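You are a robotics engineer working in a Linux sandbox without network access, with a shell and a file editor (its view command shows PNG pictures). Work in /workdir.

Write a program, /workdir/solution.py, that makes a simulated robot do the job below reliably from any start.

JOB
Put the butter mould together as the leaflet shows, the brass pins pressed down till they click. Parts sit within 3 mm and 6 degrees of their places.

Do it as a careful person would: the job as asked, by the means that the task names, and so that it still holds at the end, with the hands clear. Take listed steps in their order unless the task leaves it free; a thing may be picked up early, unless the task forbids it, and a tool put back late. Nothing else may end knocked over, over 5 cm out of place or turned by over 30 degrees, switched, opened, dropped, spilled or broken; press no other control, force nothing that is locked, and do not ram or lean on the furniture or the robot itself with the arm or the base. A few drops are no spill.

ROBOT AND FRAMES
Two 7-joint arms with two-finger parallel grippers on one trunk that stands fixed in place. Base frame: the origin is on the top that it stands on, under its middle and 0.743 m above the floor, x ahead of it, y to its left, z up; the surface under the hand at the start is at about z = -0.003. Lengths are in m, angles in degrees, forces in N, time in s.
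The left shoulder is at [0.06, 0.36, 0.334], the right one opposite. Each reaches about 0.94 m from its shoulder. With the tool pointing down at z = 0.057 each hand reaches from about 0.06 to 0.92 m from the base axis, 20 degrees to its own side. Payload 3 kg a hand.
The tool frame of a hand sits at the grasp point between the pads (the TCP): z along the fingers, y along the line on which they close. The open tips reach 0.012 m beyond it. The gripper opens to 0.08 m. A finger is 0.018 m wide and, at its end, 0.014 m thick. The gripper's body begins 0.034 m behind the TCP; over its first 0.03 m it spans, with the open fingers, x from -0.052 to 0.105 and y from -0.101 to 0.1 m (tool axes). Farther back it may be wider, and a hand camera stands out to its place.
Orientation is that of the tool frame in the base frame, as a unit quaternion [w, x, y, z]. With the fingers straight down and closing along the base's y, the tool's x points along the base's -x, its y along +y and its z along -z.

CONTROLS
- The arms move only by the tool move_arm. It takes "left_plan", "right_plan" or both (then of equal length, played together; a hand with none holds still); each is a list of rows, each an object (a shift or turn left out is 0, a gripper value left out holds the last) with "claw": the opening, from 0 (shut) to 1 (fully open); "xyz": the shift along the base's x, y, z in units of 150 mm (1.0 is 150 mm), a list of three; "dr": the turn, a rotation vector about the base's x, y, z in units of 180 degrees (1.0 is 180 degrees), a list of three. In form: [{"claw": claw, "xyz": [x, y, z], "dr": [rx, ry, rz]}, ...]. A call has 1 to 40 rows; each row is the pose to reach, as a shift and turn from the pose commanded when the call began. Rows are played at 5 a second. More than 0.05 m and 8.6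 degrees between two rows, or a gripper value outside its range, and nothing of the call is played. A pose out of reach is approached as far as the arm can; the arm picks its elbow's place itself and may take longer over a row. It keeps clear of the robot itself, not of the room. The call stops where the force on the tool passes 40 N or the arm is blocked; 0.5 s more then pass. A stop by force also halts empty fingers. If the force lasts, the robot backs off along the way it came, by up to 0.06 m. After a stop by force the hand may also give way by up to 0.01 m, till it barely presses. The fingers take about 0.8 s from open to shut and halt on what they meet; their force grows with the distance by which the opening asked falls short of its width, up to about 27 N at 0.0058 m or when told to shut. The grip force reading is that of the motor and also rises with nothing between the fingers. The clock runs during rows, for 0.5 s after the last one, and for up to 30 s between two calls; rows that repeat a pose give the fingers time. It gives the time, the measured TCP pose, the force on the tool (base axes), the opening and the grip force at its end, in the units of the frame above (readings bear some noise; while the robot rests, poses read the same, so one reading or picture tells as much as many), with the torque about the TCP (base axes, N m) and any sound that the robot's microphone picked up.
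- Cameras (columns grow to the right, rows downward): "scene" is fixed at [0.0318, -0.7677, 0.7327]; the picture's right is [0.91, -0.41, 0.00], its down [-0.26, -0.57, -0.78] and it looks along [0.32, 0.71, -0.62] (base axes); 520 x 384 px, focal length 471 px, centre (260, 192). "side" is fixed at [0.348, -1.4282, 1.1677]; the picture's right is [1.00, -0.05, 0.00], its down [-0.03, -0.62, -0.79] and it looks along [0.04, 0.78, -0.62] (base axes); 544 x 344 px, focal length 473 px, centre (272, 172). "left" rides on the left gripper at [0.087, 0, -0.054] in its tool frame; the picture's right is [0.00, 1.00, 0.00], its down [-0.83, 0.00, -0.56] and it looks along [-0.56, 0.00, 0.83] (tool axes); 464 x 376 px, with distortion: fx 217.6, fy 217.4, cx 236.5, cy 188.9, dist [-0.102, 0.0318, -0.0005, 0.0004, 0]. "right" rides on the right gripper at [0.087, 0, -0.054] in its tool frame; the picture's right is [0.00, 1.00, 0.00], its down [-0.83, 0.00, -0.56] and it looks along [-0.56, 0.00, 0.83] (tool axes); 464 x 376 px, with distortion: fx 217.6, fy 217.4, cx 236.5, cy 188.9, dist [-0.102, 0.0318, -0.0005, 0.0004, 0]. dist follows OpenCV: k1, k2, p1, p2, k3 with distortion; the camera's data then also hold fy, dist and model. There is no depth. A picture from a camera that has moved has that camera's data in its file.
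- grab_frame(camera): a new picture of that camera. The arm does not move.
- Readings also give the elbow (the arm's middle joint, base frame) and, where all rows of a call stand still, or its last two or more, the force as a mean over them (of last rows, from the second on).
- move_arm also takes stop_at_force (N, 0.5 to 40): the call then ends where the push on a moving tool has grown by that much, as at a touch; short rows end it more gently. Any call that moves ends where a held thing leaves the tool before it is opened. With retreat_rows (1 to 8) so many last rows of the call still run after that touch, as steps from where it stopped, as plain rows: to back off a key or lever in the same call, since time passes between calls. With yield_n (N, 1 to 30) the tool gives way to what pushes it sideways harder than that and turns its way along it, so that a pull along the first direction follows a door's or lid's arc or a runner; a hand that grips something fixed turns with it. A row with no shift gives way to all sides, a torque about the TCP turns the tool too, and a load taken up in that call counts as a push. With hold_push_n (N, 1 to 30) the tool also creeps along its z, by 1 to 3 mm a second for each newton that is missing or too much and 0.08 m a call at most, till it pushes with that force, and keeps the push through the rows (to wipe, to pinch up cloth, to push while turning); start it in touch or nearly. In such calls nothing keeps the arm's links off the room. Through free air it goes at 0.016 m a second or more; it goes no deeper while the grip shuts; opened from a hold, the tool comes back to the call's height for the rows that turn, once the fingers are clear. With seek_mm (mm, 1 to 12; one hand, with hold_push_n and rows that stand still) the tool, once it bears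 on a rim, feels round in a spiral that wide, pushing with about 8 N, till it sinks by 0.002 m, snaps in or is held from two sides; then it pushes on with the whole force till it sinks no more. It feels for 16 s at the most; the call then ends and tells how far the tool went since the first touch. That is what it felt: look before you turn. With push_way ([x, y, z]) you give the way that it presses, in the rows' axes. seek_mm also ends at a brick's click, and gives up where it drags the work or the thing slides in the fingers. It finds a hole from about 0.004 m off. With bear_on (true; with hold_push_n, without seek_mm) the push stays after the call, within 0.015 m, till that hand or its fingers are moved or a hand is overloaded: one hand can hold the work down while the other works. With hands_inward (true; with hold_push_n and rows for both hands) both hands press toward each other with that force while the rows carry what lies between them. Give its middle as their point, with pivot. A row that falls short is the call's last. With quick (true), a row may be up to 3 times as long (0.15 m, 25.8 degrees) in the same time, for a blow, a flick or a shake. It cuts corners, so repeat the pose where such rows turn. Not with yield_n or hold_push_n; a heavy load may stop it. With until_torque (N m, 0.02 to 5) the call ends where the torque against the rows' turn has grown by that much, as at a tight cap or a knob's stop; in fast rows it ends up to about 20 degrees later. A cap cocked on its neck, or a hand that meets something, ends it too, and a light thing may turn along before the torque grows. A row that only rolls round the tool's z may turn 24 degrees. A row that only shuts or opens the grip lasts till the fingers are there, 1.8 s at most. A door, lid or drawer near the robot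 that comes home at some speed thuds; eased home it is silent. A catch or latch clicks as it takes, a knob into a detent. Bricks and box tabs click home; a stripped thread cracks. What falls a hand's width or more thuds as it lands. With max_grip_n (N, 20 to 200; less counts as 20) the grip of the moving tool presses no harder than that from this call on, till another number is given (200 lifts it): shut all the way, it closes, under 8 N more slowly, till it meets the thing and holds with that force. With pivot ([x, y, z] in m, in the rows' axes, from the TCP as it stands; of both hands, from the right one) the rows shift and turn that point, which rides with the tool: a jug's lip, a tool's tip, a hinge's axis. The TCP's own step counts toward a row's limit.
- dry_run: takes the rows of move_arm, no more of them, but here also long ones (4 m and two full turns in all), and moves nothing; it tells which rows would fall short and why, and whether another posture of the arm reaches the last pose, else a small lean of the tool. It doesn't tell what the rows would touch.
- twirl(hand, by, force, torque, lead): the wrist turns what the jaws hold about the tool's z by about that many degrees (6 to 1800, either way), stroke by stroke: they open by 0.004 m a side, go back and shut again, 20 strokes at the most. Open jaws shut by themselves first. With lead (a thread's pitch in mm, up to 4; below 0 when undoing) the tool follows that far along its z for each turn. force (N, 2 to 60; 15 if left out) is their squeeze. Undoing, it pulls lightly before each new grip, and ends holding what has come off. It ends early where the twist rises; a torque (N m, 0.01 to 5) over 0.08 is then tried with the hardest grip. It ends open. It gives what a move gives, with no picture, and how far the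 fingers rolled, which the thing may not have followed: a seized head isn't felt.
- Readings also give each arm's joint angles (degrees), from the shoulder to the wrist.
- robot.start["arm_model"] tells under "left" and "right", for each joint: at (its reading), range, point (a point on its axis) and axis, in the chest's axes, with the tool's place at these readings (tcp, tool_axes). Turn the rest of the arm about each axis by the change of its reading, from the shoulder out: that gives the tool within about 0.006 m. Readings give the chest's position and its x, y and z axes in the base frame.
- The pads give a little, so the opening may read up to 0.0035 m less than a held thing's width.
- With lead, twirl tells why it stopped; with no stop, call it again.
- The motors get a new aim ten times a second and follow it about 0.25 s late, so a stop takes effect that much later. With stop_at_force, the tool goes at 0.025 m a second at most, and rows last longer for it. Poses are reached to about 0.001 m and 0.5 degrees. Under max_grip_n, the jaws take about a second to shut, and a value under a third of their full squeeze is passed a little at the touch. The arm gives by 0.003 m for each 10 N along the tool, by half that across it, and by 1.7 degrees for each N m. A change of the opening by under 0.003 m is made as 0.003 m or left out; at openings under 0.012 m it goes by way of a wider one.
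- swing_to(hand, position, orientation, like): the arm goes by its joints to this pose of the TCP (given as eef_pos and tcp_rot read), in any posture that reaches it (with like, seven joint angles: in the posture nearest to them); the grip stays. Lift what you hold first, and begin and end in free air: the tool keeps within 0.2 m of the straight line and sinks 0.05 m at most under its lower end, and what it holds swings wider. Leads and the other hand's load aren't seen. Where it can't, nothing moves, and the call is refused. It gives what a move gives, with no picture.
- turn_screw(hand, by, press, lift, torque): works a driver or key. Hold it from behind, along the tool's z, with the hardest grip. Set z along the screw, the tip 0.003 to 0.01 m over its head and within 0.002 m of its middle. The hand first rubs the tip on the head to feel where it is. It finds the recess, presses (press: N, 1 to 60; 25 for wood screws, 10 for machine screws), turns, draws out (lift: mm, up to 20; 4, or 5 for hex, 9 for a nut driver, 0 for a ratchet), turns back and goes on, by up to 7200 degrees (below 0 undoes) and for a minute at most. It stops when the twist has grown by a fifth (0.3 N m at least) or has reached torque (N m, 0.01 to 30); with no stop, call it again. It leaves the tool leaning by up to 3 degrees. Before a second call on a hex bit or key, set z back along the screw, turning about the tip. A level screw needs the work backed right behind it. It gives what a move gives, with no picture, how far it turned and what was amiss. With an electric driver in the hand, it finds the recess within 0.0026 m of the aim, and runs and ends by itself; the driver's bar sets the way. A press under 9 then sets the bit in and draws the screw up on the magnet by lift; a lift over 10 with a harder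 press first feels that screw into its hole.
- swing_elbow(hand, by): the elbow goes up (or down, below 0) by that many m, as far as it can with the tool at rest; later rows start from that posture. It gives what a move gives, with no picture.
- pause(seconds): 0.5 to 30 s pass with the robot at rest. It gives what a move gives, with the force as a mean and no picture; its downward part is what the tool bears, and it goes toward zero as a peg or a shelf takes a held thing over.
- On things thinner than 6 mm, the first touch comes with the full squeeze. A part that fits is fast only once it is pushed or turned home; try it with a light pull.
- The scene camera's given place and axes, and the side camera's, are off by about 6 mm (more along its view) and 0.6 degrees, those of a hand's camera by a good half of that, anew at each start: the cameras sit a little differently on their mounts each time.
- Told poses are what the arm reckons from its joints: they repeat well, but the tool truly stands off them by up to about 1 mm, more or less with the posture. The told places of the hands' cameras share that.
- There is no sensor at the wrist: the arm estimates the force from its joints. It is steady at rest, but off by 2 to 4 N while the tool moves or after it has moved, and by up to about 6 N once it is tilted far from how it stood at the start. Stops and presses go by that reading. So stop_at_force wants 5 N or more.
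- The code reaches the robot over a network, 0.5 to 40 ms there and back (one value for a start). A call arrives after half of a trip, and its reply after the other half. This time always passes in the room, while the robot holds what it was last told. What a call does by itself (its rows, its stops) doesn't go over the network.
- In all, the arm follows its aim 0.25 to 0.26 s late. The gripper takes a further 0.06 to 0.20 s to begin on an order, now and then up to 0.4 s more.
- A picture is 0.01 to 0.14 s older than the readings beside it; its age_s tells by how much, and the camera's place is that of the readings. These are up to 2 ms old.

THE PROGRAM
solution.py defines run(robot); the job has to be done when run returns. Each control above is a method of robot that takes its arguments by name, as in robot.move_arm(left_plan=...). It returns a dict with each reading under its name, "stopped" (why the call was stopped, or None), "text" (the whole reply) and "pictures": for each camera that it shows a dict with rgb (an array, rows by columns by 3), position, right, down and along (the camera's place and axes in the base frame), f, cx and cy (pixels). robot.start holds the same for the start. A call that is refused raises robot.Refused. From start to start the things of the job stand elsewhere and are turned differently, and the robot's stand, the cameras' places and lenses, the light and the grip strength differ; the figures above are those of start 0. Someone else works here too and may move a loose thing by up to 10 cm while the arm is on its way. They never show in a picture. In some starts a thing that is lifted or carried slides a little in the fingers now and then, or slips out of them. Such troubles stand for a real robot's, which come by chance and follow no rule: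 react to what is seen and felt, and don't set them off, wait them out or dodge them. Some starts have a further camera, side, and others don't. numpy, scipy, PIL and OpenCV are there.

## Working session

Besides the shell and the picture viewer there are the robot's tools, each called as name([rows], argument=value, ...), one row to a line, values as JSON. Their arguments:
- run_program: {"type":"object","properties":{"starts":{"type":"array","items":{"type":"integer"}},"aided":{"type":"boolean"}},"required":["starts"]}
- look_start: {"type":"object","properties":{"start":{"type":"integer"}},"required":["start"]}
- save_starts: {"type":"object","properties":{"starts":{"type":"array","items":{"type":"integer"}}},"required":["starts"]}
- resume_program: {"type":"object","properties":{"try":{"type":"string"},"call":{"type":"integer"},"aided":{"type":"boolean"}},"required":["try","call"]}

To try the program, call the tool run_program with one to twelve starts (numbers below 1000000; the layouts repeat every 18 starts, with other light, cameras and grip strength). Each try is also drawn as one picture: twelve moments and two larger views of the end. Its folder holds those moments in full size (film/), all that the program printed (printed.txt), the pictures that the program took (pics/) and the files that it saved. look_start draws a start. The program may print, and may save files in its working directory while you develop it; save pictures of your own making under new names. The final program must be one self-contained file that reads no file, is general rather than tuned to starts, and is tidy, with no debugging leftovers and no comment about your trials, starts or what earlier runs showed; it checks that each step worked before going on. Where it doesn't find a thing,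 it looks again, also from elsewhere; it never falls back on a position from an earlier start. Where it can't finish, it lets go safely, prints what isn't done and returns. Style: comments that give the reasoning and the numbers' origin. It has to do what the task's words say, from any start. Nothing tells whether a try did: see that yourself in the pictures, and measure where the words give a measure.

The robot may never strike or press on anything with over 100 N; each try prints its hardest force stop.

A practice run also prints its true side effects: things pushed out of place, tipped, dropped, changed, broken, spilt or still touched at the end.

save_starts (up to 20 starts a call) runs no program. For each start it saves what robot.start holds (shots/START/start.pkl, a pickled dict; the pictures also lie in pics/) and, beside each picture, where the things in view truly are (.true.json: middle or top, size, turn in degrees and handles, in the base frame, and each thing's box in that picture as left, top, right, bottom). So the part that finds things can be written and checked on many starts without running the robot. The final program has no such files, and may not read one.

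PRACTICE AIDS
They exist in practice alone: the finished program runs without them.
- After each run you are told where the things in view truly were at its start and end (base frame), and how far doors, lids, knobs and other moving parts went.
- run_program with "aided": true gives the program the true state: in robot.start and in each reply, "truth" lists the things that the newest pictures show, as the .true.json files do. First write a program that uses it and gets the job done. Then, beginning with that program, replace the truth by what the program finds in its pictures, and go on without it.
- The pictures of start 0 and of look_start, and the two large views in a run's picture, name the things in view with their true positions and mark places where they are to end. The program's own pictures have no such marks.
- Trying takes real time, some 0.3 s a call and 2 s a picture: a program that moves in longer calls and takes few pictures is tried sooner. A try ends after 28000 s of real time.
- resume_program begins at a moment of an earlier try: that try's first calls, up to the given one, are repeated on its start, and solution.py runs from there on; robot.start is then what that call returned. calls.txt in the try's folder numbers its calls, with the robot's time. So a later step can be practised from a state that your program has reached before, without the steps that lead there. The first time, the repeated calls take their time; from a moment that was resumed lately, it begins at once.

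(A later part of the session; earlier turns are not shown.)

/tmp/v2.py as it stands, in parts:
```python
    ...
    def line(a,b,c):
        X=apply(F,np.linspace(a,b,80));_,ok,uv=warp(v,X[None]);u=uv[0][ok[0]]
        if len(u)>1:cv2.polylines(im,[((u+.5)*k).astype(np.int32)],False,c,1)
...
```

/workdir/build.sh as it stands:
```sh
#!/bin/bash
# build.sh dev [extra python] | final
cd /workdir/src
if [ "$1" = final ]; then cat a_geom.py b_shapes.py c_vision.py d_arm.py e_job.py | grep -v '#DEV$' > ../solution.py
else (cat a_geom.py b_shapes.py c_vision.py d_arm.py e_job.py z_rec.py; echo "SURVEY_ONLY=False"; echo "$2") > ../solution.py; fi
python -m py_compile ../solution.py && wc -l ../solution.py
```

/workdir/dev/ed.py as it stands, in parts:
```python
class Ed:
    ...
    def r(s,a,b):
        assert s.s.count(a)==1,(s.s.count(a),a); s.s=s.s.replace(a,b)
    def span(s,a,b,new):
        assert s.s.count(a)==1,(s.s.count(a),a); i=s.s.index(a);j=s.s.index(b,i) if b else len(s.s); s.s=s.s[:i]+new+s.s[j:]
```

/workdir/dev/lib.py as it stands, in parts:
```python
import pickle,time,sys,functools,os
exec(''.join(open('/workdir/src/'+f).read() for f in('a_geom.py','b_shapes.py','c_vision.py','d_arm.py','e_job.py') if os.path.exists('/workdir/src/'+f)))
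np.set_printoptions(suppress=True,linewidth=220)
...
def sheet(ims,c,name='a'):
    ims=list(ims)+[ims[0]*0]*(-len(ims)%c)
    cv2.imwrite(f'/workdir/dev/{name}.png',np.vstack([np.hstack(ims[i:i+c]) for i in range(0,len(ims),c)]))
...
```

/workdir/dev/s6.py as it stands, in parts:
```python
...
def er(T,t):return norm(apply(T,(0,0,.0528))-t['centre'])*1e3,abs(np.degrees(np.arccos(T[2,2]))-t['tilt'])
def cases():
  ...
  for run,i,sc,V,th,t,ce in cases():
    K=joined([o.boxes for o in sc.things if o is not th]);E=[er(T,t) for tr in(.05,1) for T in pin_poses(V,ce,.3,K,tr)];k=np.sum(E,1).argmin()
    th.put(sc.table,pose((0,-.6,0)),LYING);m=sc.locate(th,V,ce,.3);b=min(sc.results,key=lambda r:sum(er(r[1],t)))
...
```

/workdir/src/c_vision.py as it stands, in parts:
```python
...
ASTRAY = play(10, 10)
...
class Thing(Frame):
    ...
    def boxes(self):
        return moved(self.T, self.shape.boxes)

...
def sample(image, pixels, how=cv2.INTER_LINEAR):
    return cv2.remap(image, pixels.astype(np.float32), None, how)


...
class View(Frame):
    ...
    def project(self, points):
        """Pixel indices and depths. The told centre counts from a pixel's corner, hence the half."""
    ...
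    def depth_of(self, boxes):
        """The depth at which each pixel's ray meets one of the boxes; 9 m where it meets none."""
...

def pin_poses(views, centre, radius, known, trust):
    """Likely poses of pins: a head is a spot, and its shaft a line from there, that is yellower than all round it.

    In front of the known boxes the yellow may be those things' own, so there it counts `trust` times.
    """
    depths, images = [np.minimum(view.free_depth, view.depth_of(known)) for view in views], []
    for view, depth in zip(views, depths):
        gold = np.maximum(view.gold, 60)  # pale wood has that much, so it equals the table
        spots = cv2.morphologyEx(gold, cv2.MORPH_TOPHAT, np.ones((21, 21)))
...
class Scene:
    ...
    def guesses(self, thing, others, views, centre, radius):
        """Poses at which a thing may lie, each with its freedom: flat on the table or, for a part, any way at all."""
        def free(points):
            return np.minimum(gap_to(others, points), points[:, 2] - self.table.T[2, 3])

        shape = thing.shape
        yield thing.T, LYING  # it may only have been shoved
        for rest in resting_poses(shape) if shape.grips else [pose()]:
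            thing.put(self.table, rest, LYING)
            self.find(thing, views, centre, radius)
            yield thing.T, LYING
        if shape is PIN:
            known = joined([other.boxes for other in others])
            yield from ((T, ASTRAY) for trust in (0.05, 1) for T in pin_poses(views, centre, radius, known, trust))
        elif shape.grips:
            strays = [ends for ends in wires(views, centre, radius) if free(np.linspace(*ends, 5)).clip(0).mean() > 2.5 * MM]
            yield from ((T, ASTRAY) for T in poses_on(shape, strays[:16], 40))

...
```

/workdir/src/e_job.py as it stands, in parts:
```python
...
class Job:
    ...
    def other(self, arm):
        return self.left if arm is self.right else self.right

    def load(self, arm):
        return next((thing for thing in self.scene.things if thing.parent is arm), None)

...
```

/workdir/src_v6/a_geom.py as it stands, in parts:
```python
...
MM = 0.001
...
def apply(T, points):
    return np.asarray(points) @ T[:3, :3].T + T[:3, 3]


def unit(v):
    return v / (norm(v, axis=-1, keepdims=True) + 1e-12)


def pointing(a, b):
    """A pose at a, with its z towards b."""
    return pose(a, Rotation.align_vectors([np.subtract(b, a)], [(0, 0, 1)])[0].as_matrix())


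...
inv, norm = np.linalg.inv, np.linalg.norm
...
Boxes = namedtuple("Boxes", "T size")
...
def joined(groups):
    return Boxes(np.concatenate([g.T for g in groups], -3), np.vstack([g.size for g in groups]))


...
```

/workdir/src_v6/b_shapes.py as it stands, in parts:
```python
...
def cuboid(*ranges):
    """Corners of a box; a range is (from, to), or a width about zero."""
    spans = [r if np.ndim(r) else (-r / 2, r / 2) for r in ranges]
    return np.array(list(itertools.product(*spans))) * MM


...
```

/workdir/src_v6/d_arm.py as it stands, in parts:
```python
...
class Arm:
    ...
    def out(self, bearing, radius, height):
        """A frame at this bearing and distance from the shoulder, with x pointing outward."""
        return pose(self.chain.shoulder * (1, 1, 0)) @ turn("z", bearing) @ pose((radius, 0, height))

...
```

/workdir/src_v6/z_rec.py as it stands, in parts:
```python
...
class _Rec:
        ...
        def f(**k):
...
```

```bash
cd /workdir/dev; cat > t2.py <<'E'
from s6 import *
os.makedirs('pc',exist_ok=True)
for c in cases():
    run,i,sc,V,th,t,ce=c
    if t['centre'][2]<.01:continue
    K=joined([o.boxes for o in sc.things if o is not th])
    for v in V:v.evidence=None;v.image=v.image.astype(np.uint8)
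    pickle.dump((V,tuple(K),t,ce),open(f'pc/{run}_{i}.pkl','wb'))
E
python t2.py; cat > t3.py <<'E'
from s6 import *
ims=[]
for n in('023_start41_510','022_start52_445'):
    V,K,t,ce=pickle.load(open(f'pc/{n}.pkl','rb'));K=Boxes(*K)
    C=list(pin_poses(V,ce,.3,K,.05))
    for v in V[:4]:
        im=np.ascontiguousarray(v.image[:,:,::-1])
        for k,T in enumerate(C):
            u=v.project(apply(T,np.array([[0,0,0],[0,0,.096]])))[0].astype(int);cv2.line(im,tuple(u[0]),tuple(u[1]),(0,0,255));cv2.putText(im,str(k),tuple(u[1]),0,.4,(0,255,0))
        ims.append(im)
sheet(ims,4)
E
python t3.py
```

```text
(no output)
```

View /workdir/dev/a.png

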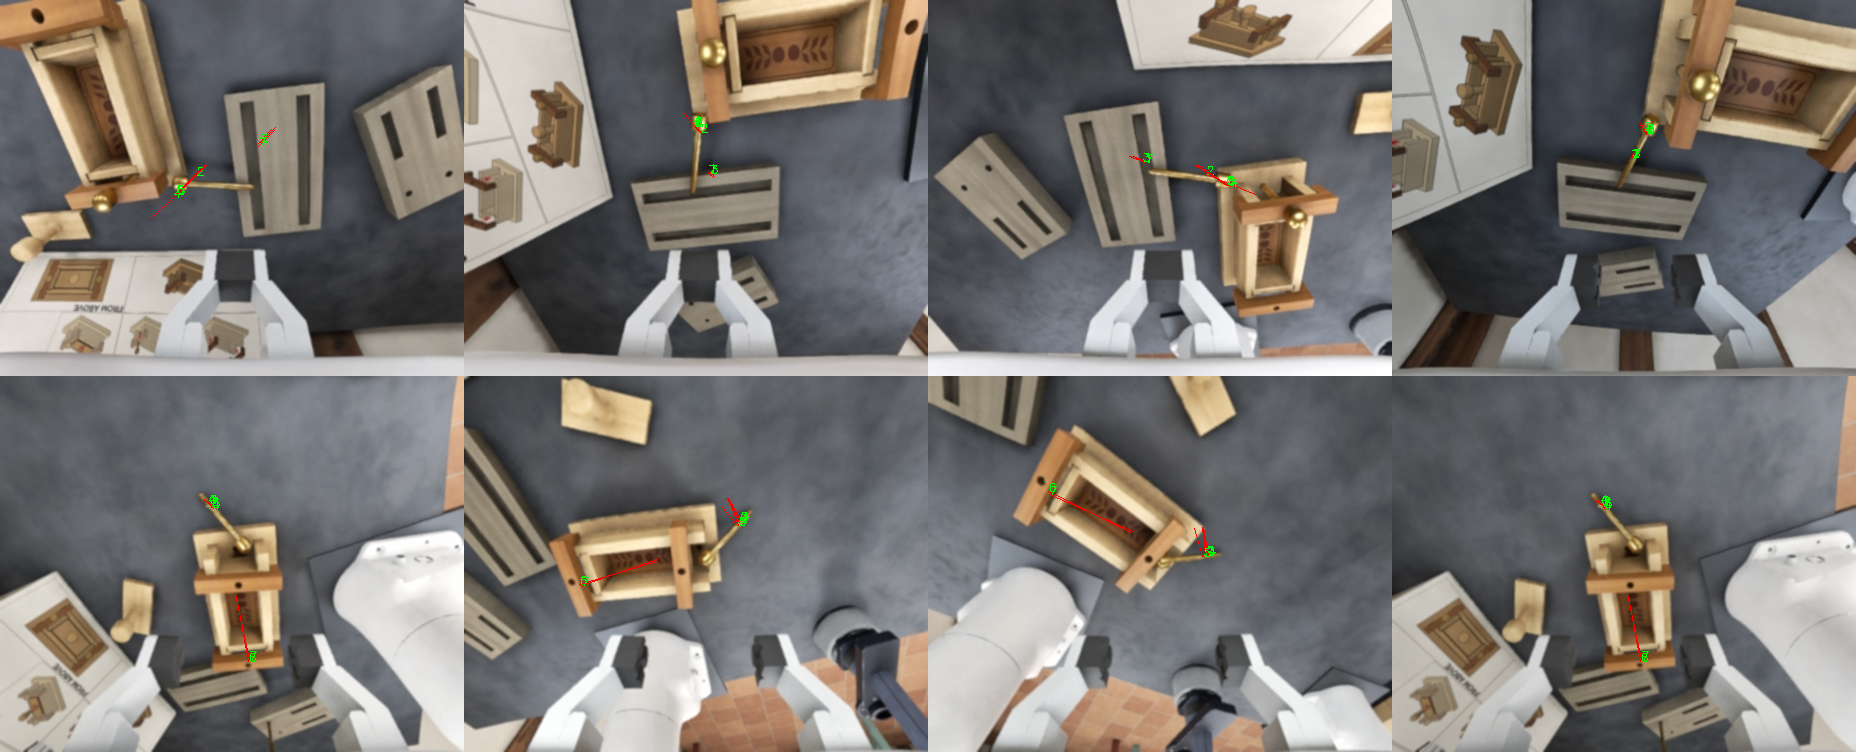

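```bash
cd /workdir/dev; cat > t4.py <<'E'
from s6 import *
import multiprocessing as mp
def pp(views, centre, radius, known, trust,cap,pw,floor):
    depths, images = [np.minimum(view.free_depth, view.depth_of(known)) for view in views], []
    for view, depth in zip(views, depths):
        gold = np.maximum(view.gold, 60)
        spots = np.minimum(cv2.morphologyEx(gold, cv2.MORPH_TOPHAT, np.ones((21, 21))),999)
        spots[cv2.erode(depth, np.ones((7, 7))) < 8] *= trust
        images.append(cv2.GaussianBlur(np.minimum(spots,cap), (0, 0), 2)**.5)
    def yellowness(points):
        total, number = 0, 1
        for view, image, limit in zip(views, images, depths):
            pixels, depth = view.project(points)
            seen = depth < sample(limit, pixels, cv2.INTER_NEAREST)
            total, number = total + seen * sample(image, pixels), number + seen
        return (total / number)**pw*(points[...,2]>floor)
    grid = np.mgrid[-radius:radius:0.005, -radius:radius:0.005, -0.01:0.13:0.005].T + centre * (1, 1, 0)
    grid, chance = np.concatenate(grid), np.random.default_rng(0)
    scores = yellowness(grid)
    for _ in range(8):
        head, way = grid.reshape(-1, 3)[scores.argmax()], np.zeros(3)
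        scores[norm(grid - head, axis=2) < 0.02] = 0
        for spread in (1, 1, 1, 0.3):
            ways = unit(way + 0.1 * spread * chance.normal(size=(4000, 1, 3)))
            heads = head + spread * chance.normal(0, 3 * MM, ways.shape) + way * chance.normal(0, 0.02, (4000, 1, 1))
            lines = heads + ways * np.linspace(0, 0.096, 16)[:, None]
            head, *_, tip = lines[yellowness(np.hstack([lines, heads + cuboid(9, 9, 9)])).sum(1).argmax()]
            way = unit(tip - head)
        yield pointing(tip, head)
VAR=eval(sys.argv[1])
def one(f):
    V,K,t,ce=pickle.load(open(f,'rb'));K=Boxes(*K);out=[]
    for var in VAR:
        E=np.sum([er(T,t) for T in pp(V,ce,.3,K,*var,-.006)],1);out.append('%3.0f/%d'%(E.min(),(E<14).sum()))
    return f[3:-4].ljust(16)+' '.join(out)
cv2.setNumThreads(1)
with mp.Pool(2) as p:
    for s in p.imap(one,sorted(glob.glob('pc/*'))):print(s,flush=True)
E
OMP_NUM_THREADS=1 OPENBLAS_NUM_THREADS=1 python t4.py "[(1,999,1),(1,999,2),(1,30,2),(.4,999,2),(.4,25,2),(.15,999,2),(.15,15,1),(.15,15,2),(.15,15,3),(.05,8,2)]"
```

```text
020_start2_466    8/1   8/1   1/2   7/1   7/2  46/0   1/1   0/1   8/1   8/1
020_start6_602    4/2   2/2   4/2   4/1   2/2   4/2   3/2   3/2   3/2   4/2
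020_start9_471    4/2   3/1   4/1   4/3   3/3   3/2   5/3   3/3   3/3   3/3
021_start12_454   7/1   5/1   4/1   5/2   5/2   4/2   5/1   3/2   3/2   4/1
021_start12_496   7/1   6/1   6/1   6/1   6/1  23/0  11/1  10/1  12/1  16/0
021_start12_505   8/1   5/1   6/1   5/1   6/1   5/1   8/1   6/1   6/2   3/3
021_start12_520   7/1   5/2   5/2   6/2   6/2   5/1   6/2   5/2   5/2   5/2
021_start17_619   7/1   5/1   3/2   5/1   5/1   5/1   7/1   3/1   3/1   3/1
022_start52_445 157/0 163/0 162/0 163/0 163/0  19/0  19/0  20/0  17/0  69/0
022_start52_480 134/0 134/0 110/0  60/0  60/0  13/2  10/1  14/1  14/1  51/0
022_start52_486  95/0  95/0 134/0  51/0  51/0   9/1   8/1   9/1   8/1  66/0
022_start52_499 134/0  95/0 133/0  64/0  64/0  24/0  24/0  19/0  24/0  63/0
023_start41_510 138/0 139/0 138/0 103/0   4/1   7/1   4/2   2/2   2/2   4/3
023_start41_548   7/1   6/1 198/0  45/0  45/0   9/2   8/1   8/1  11/1   8/2
023_start41_569 146/0 134/0 120/0 141/0   4/1  41/0   9/1   4/1   4/1   5/1
023_start41_608 139/0 141/0   5/1  10/1   8/2   8/2   8/3   8/2   8/1   2/2
023_start47_454   6/1   3/1   2/2   3/1   5/1   3/2   6/1   3/2   3/1   5/2
```

```bash
cd /workdir/dev; cat > e1.py <<'E'
from ed import *
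with Ed('c_vision.py') as e:
    e.span('''def pin_poses(''','''        head, way = grid''','''def pin_poses(views, ground, radius, known):
    """Likely poses of pins round a point on the table, among the known boxes.

    A head is a spot, and its shaft a line from there, that is yellower than all round it.
    """
    depths, images = [np.minimum(view.free_depth, view.depth_of(known)) for view in views], []
    for view, depth in zip(views, depths):
        gold = np.maximum(view.gold, 60)  # pale wood has that much, so it equals the table
        spots = cv2.morphologyEx(gold, cv2.MORPH_TOPHAT, np.ones((21, 21)))
        spots[cv2.erode(depth, np.ones((7, 7))) < 8] /= 6  # there the yellow may be a known thing's own
        images.append(np.sqrt(cv2.GaussianBlur(np.minimum(spots, 15), (0, 0), 2)))  # a dim shaft has 15

    def yellowness(points):
        total, number = 0, 1
        for view, image, limit in zip(views, images, depths):
            pixels, depth = view.project(points)
            seen = depth < sample(limit, pixels, cv2.INTER_NEAREST)
            total, number = total + seen * sample(image, pixels), number + seen
        return (total / number) ** 2 * (points[..., 2] > ground[2])

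    grid = np.mgrid[-radius:radius:0.005, -radius:radius:0.005, 0.005:0.13:0.005].T + ground
    grid, chance = np.concatenate(grid), np.random.default_rng(0)
    scores = yellowness(grid)
    for _ in range(10):
''')
    e.r('''            known = joined([other.boxes for other in others])
            yield from ((T, ASTRAY) for trust in (0.05, 1) for T in pin_poses(views, centre, radius, known, trust))''',
    '''            ground, known = np.r_[centre[:2], self.table.T[2, 3]], joined([other.boxes for other in others])
            yield from ((T, ASTRAY) for T in pin_poses(views, ground, radius, known))''')
E
PYTHONPATH=. python e1.py; sed -i 's/for tr in(.05,1) for T in pin_poses(V,ce,.3,K,tr)/for T in pin_poses(V,np.r_[ce[:2],sc.table.T[2,3]],.3,K)/' s6.py; timeout 570 python s6.py
```

```text
019_start1 524 6 tilt 86 z 0.005 cand 7 9/3 nearest 0.35 10/2 got 0.59 30/0 BAD
019_start1 537 6 tilt 86 z 0.005 cand 2 59/1 nearest 0.40 1/0 got 0.40 1/0 
020_start2 466 6 tilt 12 z 0.067 cand 0 6/1 nearest 0.63 1/0 got 0.66 1/0 
020_start6 602 6 tilt 28 z 0.06 cand 0 3/0 nearest 0.74 1/0 got 0.75 1/0 
020_start9 471 6 tilt 85 z 0.023 cand 0 2/1 nearest 0.61 0/0 got 0.62 1/0 
020_start9 504 6 tilt 86 z 0.006 cand 0 3/3 nearest 0.66 0/0 got 0.66 0/0 
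021_start12 454 6 tilt 11 z 0.056 cand 1 1/2 nearest 0.51 1/1 got 0.51 1/1 
021_start12 496 6 tilt 11 z 0.056 cand 0 4/5 nearest 0.49 1/2 got 0.49 1/2 
021_start12 505 6 tilt 11 z 0.056 cand 1 1/4 nearest 0.50 1/1 got 0.51 1/1 
021_start12 520 6 tilt 11 z 0.056 cand 1 1/4 nearest 0.52 1/1 got 0.52 1/1 
021_start17 619 6 tilt 4 z 0.051 cand 0 1/1 nearest 0.64 1/1 got 0.64 1/1 
022_start52 445 6 tilt 70 z 0.016 cand 8 3/0 nearest 0.57 4/2 got 0.59 5/3 
022_start52 480 6 tilt 70 z 0.016 cand 2 4/4 nearest 0.61 5/1 got 0.61 5/1 
022_start52 486 6 tilt 70 z 0.016 cand 5 7/2 nearest 0.54 5/2 got 0.54 5/3 BAD
022_start52 499 6 tilt 70 z 0.016 cand 4 8/4 nearest 0.55 5/1 got 0.55 6/3 BAD
023_start41 510 6 tilt 85 z 0.018 cand 1 1/1 nearest 0.67 1/0 got 0.67 1/0 
023_start41 548 6 tilt 85 z 0.018 cand 5 2/6 nearest 0.73 1/1 got 0.73 1/1 
023_start41 569 6 tilt 85 z 0.018 cand 1 3/1 nearest 0.66 1/0 got 0.67 1/0 
023_start41 608 6 tilt 85 z 0.018 cand 2 2/4 nearest 0.73 1/2 got 0.73 1/2 
023_start47 454 6 tilt 8 z 0.058 cand 0 4/1 nearest 0.69 2/0 got 0.69 2/0 
```

```bash
cd /workdir/dev; OMP_NUM_THREADS=1 OPENBLAS_NUM_THREADS=1 timeout 570 python sv.py | sed -E 's/ le .*(\||FAIL)/ \1/' | paste - - - ; cd ..; ./build.sh dev
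```

```text
  1 | xy 1.1 z 0.7 yaw 0.5 leaf 21 0 16s	 11 | xy 0.7 z 0.3 yaw 0.5 leaf 20 0 15s	 12 | xy 1.3 z 0.9 yaw 0.6 leaf 19 0 15s
 16 | xy 1.2 z 0.0 yaw 0.3 leaf 19 0 14s	 17 | xy 1.6 z 0.1 yaw 0.6 leaf 20 -0 16s	 25 | xy 1.3 z 0.6 yaw 0.5 leaf 20 -0 15s
  6 | xy 1.3 z 0.3 yaw 0.5 leaf 20 -0 16s	  8 | xy 1.4 z 0.6 yaw 0.7 leaf 20 -0 16s	 10 | xy 1.5 z 0.4 yaw 0.8 leaf 20 -0 16s
 13 | xy 1.1 z -0.6 yaw 0.5 leaf 20 1 17s	 14 | xy 1.1 z 0.1 yaw 0.4 leaf 19 0 15s	 15 | xy 0.7 z 0.2 yaw 0.7 leaf 20 0 16s
  2 | xy 1.2 z 0.2 yaw 0.5 leaf 20 -0 16s	 23 | xy 0.9 z -0.5 yaw 0.5 leaf 20 -0 16s	  3 | xy 0.8 z 0.5 yaw 0.5 leaf 20 0 14s
  9 | xy 1.2 z 0.1 yaw 0.5 leaf 20 0 14s	  0 | xy 1.1 z 0.6 yaw 0.5 leaf 20 0 14s	  4 | xy 1.3 z 1.0 yaw 0.6 leaf 20 -0 15s
 37 | xy 0.9 z 0.4 yaw 0.6 leaf 20 0 15s	 42 | xy 0.8 z -0.3 yaw 0.5 leaf 20 -0 14s	 43 | xy 1.5 z 0.6 yaw 0.6 leaf 19 -0 13s
 50 | xy 0.8 z 0.4 yaw 0.4 leaf 20 0 14s	 52 | xy 1.5 z 0.5 yaw 0.5 leaf 18 0 14s	 53 | xy 0.9 z -0.3 yaw 0.7 leaf 20 -0 14s
 41 | xy 1.1 z 0.5 yaw 0.4 leaf 20 -0 15s	 44 | xy 1.2 z -0.6 yaw 0.5 leaf 20 0 15s	 46 | xy 0.6 z 0.4 yaw 0.7 leaf 20 -0 14s
 47 | xy 1.5 z -0.3 yaw 0.5 leaf 20 0 14s	 48 | xy 1.4 z 0.6 yaw 0.7 leaf 20 0 15s	 54 | xy 1.3 z -0.0 yaw 0.5 leaf 20 0 14s
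 55 | xy 1.8 z 0.8 yaw 0.7 leaf 19 0 15s	 56 | xy 1.4 z -0.5 yaw 0.6 leaf 21 -0 16s	 57 | xy 1.7 z 0.2 yaw 0.4 leaf 20 0 16s
 58 | xy 0.7 z -0.7 yaw 0.6 leaf 19 -0 16s	 59 | xy 0.9 z -0.3 yaw 0.4 leaf 20 -0 16s	 60 | xy 1.2 z -0.0 yaw 0.5 leaf 20 -0 16s
 61 | xy 0.8 z -0.5 yaw 0.5 leaf 19 -0 15s	 62 | xy 1.2 z -0.5 yaw 0.6 leaf 19 -0 16s	 63 | xy 1.0 z -0.5 yaw 0.5 leaf 20 0 15s
 64 | xy 1.5 z -0.1 yaw 0.5 leaf 20 -0 15s	 65 | xy 1.4 z 0.6 yaw 0.5 leaf 20 0 14s	
2068 ../solution.py
```

run_program(starts=[72,73,74,75,76,77,78,79,81,85,87,88], aided=true)

```text
start 72: the program ran to its end; ended at 568 s after 394 calls; force stops 0; side effects: none; picture: runs/025_start72/film.png
truly, at the start (base frame, m): butter mould base middle [0.228, -0.105, 0.001], turned -169.0 degrees; carved print block middle [0.417, -0.021, 0.001], turned -76.0 degrees; grooved side middle [0.235, 0.138, 0.03], turned 13.0 degrees; end piece middle [0.382, 0.354, 0.034], turned -104.0 degrees; wooden yoke middle [0.429, -0.15, 0.008], turned 63.0 degrees; grooved side middle [0.25, 0.073, 0.03], turned 13.0 degrees; end piece middle [0.369, 0.3, 0.034], turned -104.0 degrees; wooden yoke middle [0.634, -0.38, 0.008], turned -104.0 degrees; butter presser middle [0.363, -0.343, 0.03], turned -67.0 degrees; brass pin middle [0.47, 0.332, 0.049], turned -104.0 degrees; brass pin middle [0.456, 0.278, 0.049], turned -104.0 degrees; leaflet middle [0.649, 0.018, 0.123], turned -82.0 degrees; short drainer middle [0.414, 0.317, 0.005], turned -104.0 degrees
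truly, at the end (base frame, m): butter mould base middle [0.228, -0.105, 0.001], turned -168.0 degrees; carved print block middle [0.228, -0.105, 0.017], turned -168.0 degrees; grooved side middle [0.222, -0.072, 0.036], turned -168.0 degrees; end piece middle [0.288, -0.092, 0.04], turned 12.0 degrees; wooden yoke middle [0.305, -0.089, 0.066], turned 12.0 degrees; grooved side middle [0.235, -0.137, 0.036], turned 12.0 degrees; end piece middle [0.169, -0.117, 0.04], turned -168.0 degrees; wooden yoke middle [0.152, -0.12, 0.066], turned 11.0 degrees; butter presser middle [0.229, -0.104, 0.068], turned -169.0 degrees; brass pin middle [0.152, -0.12, 0.051], turned -78.0 degrees; brass pin middle [0.305, -0.089, 0.052], turned -169.0 degrees
The butter mould is put together.
cpu 72 calls 395 pics 65

start 73: the program ran to its end; ended at 896 s after 574 calls; force stops 0; side effects: none; picture: runs/025_start73/film.png
truly, at the start (base frame, m): butter mould base middle [0.272, -0.162, 0.009], turned 34.0 degrees; carved print block middle [0.485, -0.529, 0.008], turned -115.0 degrees; grooved side middle [0.242, 0.054, 0.038], turned 32.0 degrees; end piece middle [0.184, 0.24, 0.042], turned -69.0 degrees; wooden yoke middle [0.489, -0.399, 0.016], turned -17.0 degrees; grooved side middle [0.277, -0.002, 0.038], turned 32.0 degrees; end piece middle [0.204, 0.188, 0.042], turned -69.0 degrees; wooden yoke middle [0.444, -0.118, 0.016], turned 27.0 degrees; butter presser middle [0.447, -0.267, 0.038], turned 57.0 degrees; brass pin middle [0.268, 0.272, 0.057], turned -69.0 degrees; brass pin middle [0.288, 0.22, 0.057], turned -69.0 degrees; leaflet middle [0.582, -0.016, 0.13], turned -58.0 degrees; long drainer middle [0.26, 0.026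, 0.008], turned -58.0 degrees
truly, at the end (base frame, m): butter mould base middle [0.271, -0.162, 0.009], turned 34.0 degrees; carved print block middle [0.272, -0.162, 0.025], turned -146.0 degrees; grooved side middle [0.289, -0.19, 0.044], turned 34.0 degrees; end piece middle [0.221, -0.196, 0.048], turned 34.0 degrees; wooden yoke middle [0.336, -0.117, 0.074], turned -146.0 degrees; grooved side middle [0.253, -0.135, 0.044], turned -146.0 degrees; end piece middle [0.321, -0.128, 0.048], turned -146.0 degrees; wooden yoke middle [0.206, -0.206, 0.074], turned -146.0 degrees; butter presser middle [0.272, -0.162, 0.076], turned 34.0 degrees; brass pin middle [0.206, -0.206, 0.059], turned 6.0 degrees; brass pin middle [0.336, -0.118, 0.059], turned 4.0 degrees
Setback: the left arm has the other one in its way.
Setback: the left arm has the other one in its way.
Setback: the right arm does not see the brass pin.
The butter mould is put together.
cpu 165 calls 575 pics 87

start 74: the program ran to its end; ended at 574 s after 385 calls; force stops 0; side effects: none; picture: runs/025_start74/film.png
truly, at the start (base frame, m): butter mould base middle [0.38, -0.051, 0.007], turned -139.0 degrees; carved print block middle [0.292, -0.275, 0.006], turned -103.0 degrees; grooved side middle [0.358, 0.171, 0.036], turned 6.0 degrees; end piece middle [0.351, 0.348, 0.04], turned -91.0 degrees; wooden yoke middle [0.45, -0.507, 0.014], turned -48.0 degrees; grooved side middle [0.365, 0.105, 0.036], turned 6.0 degrees; end piece middle [0.35, 0.292, 0.04], turned -91.0 degrees; wooden yoke middle [0.514, -0.253, 0.014], turned 92.0 degrees; butter presser middle [0.401, -0.305, 0.036], turned -87.0 degrees; brass pin middle [0.441, 0.347, 0.055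], turned -91.0 degrees; brass pin middle [0.44, 0.291, 0.055], turned -91.0 degrees; leaflet middle [0.612, 0.041, 0.128], turned -85.0 degrees; long drainer middle [0.362, 0.138, 0.006], turned -84.0 degrees; short drainer middle [0.391, 0.32, 0.011], turned -91.0 degrees
truly, at the end (base frame, m): butter mould base middle [0.381, -0.051, 0.007], turned -139.0 degrees; carved print block middle [0.381, -0.051, 0.023], turned 41.0 degrees; grooved side middle [0.403, -0.075, 0.042], turned 41.0 degrees; end piece middle [0.428, -0.011, 0.046], turned -139.0 degrees; wooden yoke middle [0.322, -0.103, 0.072], turned -139.0 degrees; grooved side middle [0.36, -0.026, 0.042], turned -139.0 degrees; end piece middle [0.336, -0.091, 0.046], turned -139.0 degrees; wooden yoke middle [0.44, 0.0, 0.072], turned -139.0 degrees; butter presser middle [0.382, -0.051, 0.074], turned 41.0 degrees; brass pin middle [0.322, -0.103, 0.058], turned -48.0 degrees; brass pin middle [0.44, 0.0, 0.057], turned 161.0 degrees
The butter mould is put together.
cpu 89 calls 386 pics 63

start 75: the program ran to its end; ended at 650 s after 452 calls; force stops 0; side effects: none; picture: runs/025_start75/film.png
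truly, at the start (base frame, m): butter mould base middle [0.275, 0.206, 0.002], turned -63.0 degrees; carved print block middle [0.389, -0.039, 0.002], turned 164.0 degrees; grooved side middle [0.379, 0.454, 0.031], turned -8.0 degrees; end piece middle [0.475, 0.591, 0.035], turned -81.0 degrees; wooden yoke middle [0.312, -0.152, 0.009], turned -107.0 degrees; grooved side middle [0.369, 0.388, 0.031], turned -8.0 degrees; end piece middle [0.483, 0.536, 0.035], turned -81.0 degrees; wooden yoke middle [0.427, 0.071, 0.009], turned -37.0 degrees; butter presser middle [0.473, 0.231, 0.031], turned -137.0 degrees; brass pin middle [0.563, 0.605, 0.05], turned -81.0 degrees; brass pin middle [0.572, 0.55, 0.05], turned -81.0 degrees; leaflet middle [0.68, 0.162, 0.124], turned -97.0 degrees; short drainer middle [0.518, 0.57, 0.006], turned -81.0 degrees; long drainer middle [0.374, 0.421, 0.001], turned -98.0 degrees
truly, at the end (base frame, m): butter mould base middle [0.276, 0.206, 0.002], turned -63.0 degrees; carved print block middle [0.276, 0.206, 0.018], turned 117.0 degrees; grooved side middle [0.306, 0.22, 0.037], turned 117.0 degrees; end piece middle [0.304, 0.151, 0.041], turned -63.0 degrees; wooden yoke middle [0.239, 0.278, 0.067], turned -63.0 degrees; grooved side middle [0.246, 0.191, 0.037], turned -63.0 degrees; end piece middle [0.248, 0.26, 0.041], turned -63.0 degrees; wooden yoke middle [0.311, 0.137, 0.067], turned 117.0 degrees; butter presser middle [0.276, 0.206, 0.069], turned 117.0 degrees; brass pin middle [0.311, 0.136, 0.052], turned -63.0 degrees; brass pin middle [0.239, 0.277, 0.052], turned -123.0 degrees
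The butter mould is put together.
cpu 87 calls 453 pics 68

start 76: the program ran to its end; ended at 580 s after 401 calls; force stops 0; side effects: none; picture: runs/025_start76/film.png
truly, at the start (base frame, m): butter mould base middle [0.359, 0.209, 0.009], turned -96.0 degrees; carved print block middle [0.289, 0.011, 0.008], turned -70.0 degrees; grooved side middle [0.435, 0.429, 0.038], turned -1.0 degrees; end piece middle [0.344, 0.62, 0.042], turned -121.0 degrees; wooden yoke middle [0.46, -0.153, 0.016], turned 52.0 degrees; grooved side middle [0.435, 0.363, 0.038], turned -1.0 degrees; end piece middle [0.315, 0.572, 0.042], turned -121.0 degrees; wooden yoke middle [0.439, -0.004, 0.016], turned 66.0 degrees; butter presser middle [0.478, 0.15, 0.038], turned 71.0 degrees; brass pin middle [0.421, 0.574, 0.057], turned -121.0 degrees; brass pin middle [0.392, 0.526, 0.057], turned -121.0 degrees; leaflet middle [0.659, 0.152, 0.13], turned -94.0 degrees; short drainer middle [0.363, 0.576, 0.013], turned -121.0 degrees; long drainer middle [0.435, 0.396, 0.008], turned -91.0 degrees
truly, at the end (base frame, m): butter mould base middle [0.36, 0.206, 0.009], turned -96.0 degrees; carved print block middle [0.36, 0.207, 0.025], turned -96.0 degrees; grooved side middle [0.327, 0.21, 0.044], turned -96.0 degrees; end piece middle [0.354, 0.146, 0.048], turned -96.0 degrees; wooden yoke middle [0.352, 0.128, 0.074], turned 84.0 degrees; grooved side middle [0.393, 0.203, 0.044], turned 84.0 degrees; end piece middle [0.366, 0.266, 0.048], turned -96.0 degrees; wooden yoke middle [0.368, 0.284, 0.074], turned -96.0 degrees; butter presser middle [0.361, 0.207, 0.076], turned 84.0 degrees; brass pin middle [0.352, 0.129, 0.059], turned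 -6.0 degrees; brass pin middle [0.368, 0.284, 0.059], turned -156.0 degrees
The butter mould is put together.
cpu 77 calls 402 pics 67

start 77: the simulator could not run this start; take another

start 78: the program ran to its end; ended at 754 s after 498 calls; force stops 0; side effects: none; picture: runs/025_start78/film.png
truly, at the start (base frame, m): butter mould base middle [0.233, -0.232, 0.002], turned 7.0 degrees; carved print block middle [0.283, -0.395, 0.002], turned -165.0 degrees; grooved side middle [0.353, 0.048, 0.031], turned -3.0 degrees; end piece middle [0.181, 0.18, 0.035], turned -83.0 degrees; wooden yoke middle [0.481, -0.243, 0.009], turned 136.0 degrees; grooved side middle [0.35, -0.018, 0.031], turned -3.0 degrees; end piece middle [0.188, 0.125, 0.035], turned -83.0 degrees; wooden yoke middle [0.404, -0.485, 0.009], turned 95.0 degrees; butter presser middle [0.398, -0.11, 0.031], turned 20.0 degrees; brass pin middle [0.27, 0.191, 0.05], turned -83.0 degrees; brass pin middle [0.277, 0.136, 0.05], turned -83.0 degrees; leaflet middle [0.64, -0.189, 0.124], turned -77.0 degrees; long drainer middle [0.351, 0.015, 0.001], turned -93.0 degrees; short drainer middle [0.224, 0.157, 0.006], turned -83.0 degrees
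truly, at the end (base frame, m): butter mould base middle [0.234, -0.233, 0.002], turned 7.0 degrees; carved print block middle [0.234, -0.233, 0.019], turned -173.0 degrees; grooved side middle [0.229, -0.2, 0.037], turned -173.0 degrees; end piece middle [0.174, -0.239, 0.041], turned -173.0 degrees; wooden yoke middle [0.311, -0.224, 0.067], turned -173.0 degrees; grooved side middle [0.237, -0.265, 0.037], turned 7.0 degrees; end piece middle [0.293, -0.225, 0.041], turned 7.0 degrees; wooden yoke middle [0.156, -0.241, 0.067], turned -173.0 degrees; butter presser middle [0.234, -0.234, 0.069], turned 7.0 degrees; brass pin middle [0.156, -0.241, 0.053], turned -30.0 degrees; brass pin middle [0.311, -0.223, 0.053], turned -84.0 degrees
Setback: the end piece slipped out of the fingers.
The butter mould is put together.
cpu 126 calls 499 pics 78

start 79: the program ran to its end; ended at 823 s after 544 calls; force stops 0; side effects: none; picture: runs/025_start79/film.png
truly, at the start (base frame, m): butter mould base middle [0.273, -0.286, 0.006], turned 45.0 degrees; carved print block middle [0.497, -0.186, 0.005], turned -116.0 degrees; grooved side middle [0.123, -0.072, 0.035], turned 49.0 degrees; end piece middle [0.062, 0.126, 0.039], turned -24.0 degrees; wooden yoke middle [0.706, -0.274, 0.013], turned -116.0 degrees; grooved side middle [0.173, -0.115, 0.035], turned 49.0 degrees; end piece middle [0.113, 0.103, 0.039], turned -24.0 degrees; wooden yoke middle [0.618, -0.533, 0.013], turned -23.0 degrees; butter presser middle [0.407, -0.408, 0.035], turned -45.0 degrees; brass pin middle [0.099, 0.208, 0.054], turned -24.0 degrees; brass pin middle [0.15, 0.185, 0.054], turned -24.0 degrees; leaflet middle [0.574, 0.015, 0.127], turned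 -53.0 degrees
truly, at the end (base frame, m): butter mould base middle [0.277, -0.248, 0.006], turned 69.0 degrees; carved print block middle [0.277, -0.249, 0.022], turned -111.0 degrees; grooved side middle [0.246, -0.236, 0.041], turned -111.0 degrees; end piece middle [0.255, -0.305, 0.045], turned 69.0 degrees; wooden yoke middle [0.305, -0.176, 0.071], turned -111.0 degrees; grooved side middle [0.307, -0.26, 0.041], turned 69.0 degrees; end piece middle [0.299, -0.192, 0.045], turned -111.0 degrees; wooden yoke middle [0.25, -0.321, 0.071], turned 69.0 degrees; butter presser middle [0.276, -0.249, 0.073], turned 69.0 degrees; brass pin middle [0.25, -0.321, 0.056], turned 34.0 degrees; brass pin middle [0.305, -0.176, 0.056], turned 69.0 degrees
Setback: the yoke slipped out of the fingers.
Setback: the left arm cannot reach its goal.
The butter mould is put together.
cpu 115 calls 545 pics 83

start 81: the program ran to its end; ended at 862 s after 552 calls; force stops 0; side effects: none; picture: runs/025_start81/film.png
truly, at the start (base frame, m): butter mould base middle [0.191, -0.177, 0.003], turned -176.0 degrees; carved print block middle [0.287, -0.383, 0.002], turned -146.0 degrees; grooved side middle [0.285, 0.028, 0.032], turned 6.0 degrees; end piece middle [0.354, 0.177, 0.036], turned -72.0 degrees; wooden yoke middle [0.448, -0.414, 0.01], turned 39.0 degrees; grooved side middle [0.292, -0.038, 0.032], turned 6.0 degrees; end piece middle [0.372, 0.124, 0.036], turned -72.0 degrees; wooden yoke middle [0.386, -0.558, 0.01], turned 179.0 degrees; butter presser middle [0.436, -0.274, 0.032], turned -17.0 degrees; brass pin middle [0.439, 0.205, 0.05], turned -72.0 degrees; brass pin middle [0.457, 0.152, 0.05], turned -72.0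 degrees; short drainer middle [0.401, 0.163, 0.007], turned -72.0 degrees; leaflet middle [0.649, -0.207, 0.124], turned -90.0 degrees; long drainer middle [0.288, -0.005, 0.002], turned -84.0 degrees
truly, at the end (base frame, m): butter mould base middle [0.191, -0.177, 0.003], turned -176.0 degrees; carved print block middle [0.191, -0.178, 0.019], turned -176.0 degrees; grooved side middle [0.188, -0.145, 0.038], turned -176.0 degrees; end piece middle [0.251, -0.173, 0.042], turned -176.0 degrees; wooden yoke middle [0.268, -0.173, 0.068], turned -176.0 degrees; grooved side middle [0.193, -0.21, 0.038], turned 4.0 degrees; end piece middle [0.13, -0.182, 0.042], turned -176.0 degrees; wooden yoke middle [0.113, -0.183, 0.068], turned 4.0 degrees; butter presser middle [0.19, -0.177, 0.07], turned -176.0 degrees; brass pin middle [0.268, -0.172, 0.053], turned -116.0 degrees; brass pin middle [0.113, -0.183, 0.052], turned -40.0 degrees
Setback: the grooved side slipped out of the fingers.
Setback: the yoke slipped out of the fingers.
Setback: the brass pin slipped out of the fingers.
Setback: the brass pin slipped out of the fingers.
The butter mould is put together.
cpu 127 calls 553 pics 93

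start 85: the program ran to its end; ended at 983 s after 643 calls; force stops 0; side effects: none; picture: runs/025_start85/film.png
truly, at the start (base frame, m): butter mould base middle [0.209, -0.152, 0.01], turned 41.0 degrees; carved print block middle [0.467, -0.223, 0.009], turned 153.0 degrees; grooved side middle [0.237, 0.12, 0.039], turned 26.0 degrees; end piece middle [0.032, 0.164, 0.043], turned -60.0 degrees; wooden yoke middle [0.259, -0.316, 0.017], turned 139.0 degrees; grooved side middle [0.266, 0.061, 0.039], turned 26.0 degrees; end piece middle [0.06, 0.116, 0.043], turned -60.0 degrees; wooden yoke middle [0.552, -0.422, 0.017], turned 169.0 degrees; butter presser middle [0.425, -0.058, 0.039], turned 132.0 degrees; brass pin middle [0.11, 0.209, 0.057], turned -60.0 degrees; brass pin middle [0.138, 0.161, 0.057], turned -60.0 degrees; leaflet middle [0.557, 0.078, 0.131], turned -54.0 degrees; long drainer middle [0.251, 0.09, 0.009], turned -64.0 degrees
truly, at the end (base frame, m): butter mould base middle [0.236, -0.157, 0.01], turned 64.0 degrees; carved print block middle [0.236, -0.157, 0.026], turned 64.0 degrees; grooved side middle [0.266, -0.172, 0.045], turned 64.0 degrees; end piece middle [0.21, -0.212, 0.049], turned -116.0 degrees; wooden yoke middle [0.203, -0.227, 0.075], turned 64.0 degrees; grooved side middle [0.207, -0.143, 0.045], turned -116.0 degrees; end piece middle [0.263, -0.103, 0.049], turned -116.0 degrees; wooden yoke middle [0.27, -0.086, 0.075], turned -116.0 degrees; butter presser middle [0.236, -0.157, 0.077], turned -116.0 degrees; brass pin middle [0.202, -0.227, 0.06], turned 32.0 degrees; brass pin middle [0.271, -0.087, 0.059], turned 152.0 degrees
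Setback: things near the print block have been moved.
Setback: things near the print block have been moved.
Setback: the right arm met something on the way to the end piece.
Setback: a part of the mould seems to have moved.
The butter mould is put together.
cpu 158 calls 644 pics 105

start 87: the program ran to its end; ended at 549 s after 378 calls; force stops 0; side effects: none; picture: runs/025_start87/film.png
truly, at the start (base frame, m): butter mould base middle [0.396, -0.242, 0.004], turned -172.0 degrees; carved print block middle [0.317, -0.398, 0.004], turned -90.0 degrees; grooved side middle [0.356, -0.025, 0.033], turned -12.0 degrees; end piece middle [0.399, 0.155, 0.037], turned -125.0 degrees; wooden yoke middle [0.173, -0.658, 0.011], turned 179.0 degrees; grooved side middle [0.341, -0.09, 0.033], turned -12.0 degrees; end piece middle [0.366, 0.109, 0.037], turned -125.0 degrees; wooden yoke middle [0.268, -0.518, 0.011], turned -11.0 degrees; butter presser middle [0.393, -0.529, 0.033], turned -180.0 degrees; brass pin middle [0.472, 0.103, 0.052], turned -125.0 degrees; brass pin middle [0.44, 0.057, 0.052], turned -125.0 degrees; leaflet middle [0.621, -0.299, 0.126], turned -99.0 degrees; long drainer middle [0.349, -0.057, 0.003], turned -102.0 degrees; short drainer middle [0.415, 0.109, 0.008], turned -125.0 degrees
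truly, at the end (base frame, m): butter mould base middle [0.396, -0.242, 0.004], turned -172.0 degrees; carved print block middle [0.396, -0.243, 0.02], turned 8.0 degrees; grooved side middle [0.391, -0.21, 0.039], turned -171.0 degrees; end piece middle [0.456, -0.234, 0.043], turned -172.0 degrees; wooden yoke middle [0.473, -0.231, 0.069], turned -172.0 degrees; grooved side middle [0.401, -0.275, 0.039], turned 8.0 degrees; end piece middle [0.336, -0.252, 0.043], turned 9.0 degrees; wooden yoke middle [0.318, -0.255, 0.069], turned -171.0 degrees; butter presser middle [0.395, -0.242, 0.071], turned 9.0 degrees; brass pin middle [0.473, -0.231, 0.055], turned 39.0 degrees; brass pin middle [0.319, -0.255, 0.054], turned 38.0 degrees
The butter mould is put together.
cpu 74 calls 379 pics 63

start 88: the program ran to its end; ended at 645 s after 430 calls; force stops 0; side effects: none; picture: runs/025_start88/film.png
truly, at the start (base frame, m): butter mould base middle [0.223, 0.226, 0.003], turned 77.0 degrees; carved print block middle [0.275, -0.021, 0.002], turned -96.0 degrees; grooved side middle [0.355, 0.462, 0.032], turned 1.0 degrees; end piece middle [0.178, 0.61, 0.036], turned -76.0 degrees; wooden yoke middle [0.458, -0.049, 0.01], turned -136.0 degrees; grooved side middle [0.356, 0.396, 0.032], turned 1.0 degrees; end piece middle [0.192, 0.556, 0.036], turned -76.0 degrees; wooden yoke middle [0.266, -0.169, 0.01], turned 48.0 degrees; butter presser middle [0.409, 0.202, 0.032], turned 56.0 degrees; brass pin middle [0.266, 0.632, 0.05], turned -76.0 degrees; brass pin middle [0.279, 0.578, 0.05], turned -76.0 degrees; long drainer middle [0.356, 0.429, 0.002], turned -89.0 degrees; leaflet middle [0.598, 0.303, 0.124], turned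 -88.0 degrees; short drainer middle [0.224, 0.593, 0.007], turned -76.0 degrees
truly, at the end (base frame, m): butter mould base middle [0.223, 0.226, 0.003], turned 77.0 degrees; carved print block middle [0.223, 0.227, 0.019], turned -103.0 degrees; grooved side middle [0.191, 0.234, 0.038], turned -103.0 degrees; end piece middle [0.209, 0.167, 0.042], turned -103.0 degrees; wooden yoke middle [0.205, 0.15, 0.068], turned 77.0 degrees; grooved side middle [0.255, 0.219, 0.038], turned 77.0 degrees; end piece middle [0.237, 0.285, 0.042], turned 77.0 degrees; wooden yoke middle [0.241, 0.303, 0.068], turned 77.0 degrees; butter presser middle [0.223, 0.227, 0.07], turned -103.0 degrees; brass pin middle [0.241, 0.303, 0.053], turned -133.0 degrees; brass pin middle [0.205, 0.15, 0.053], turned -164.0 degrees
The butter mould is put together.
cpu 93 calls 431 pics 67
```

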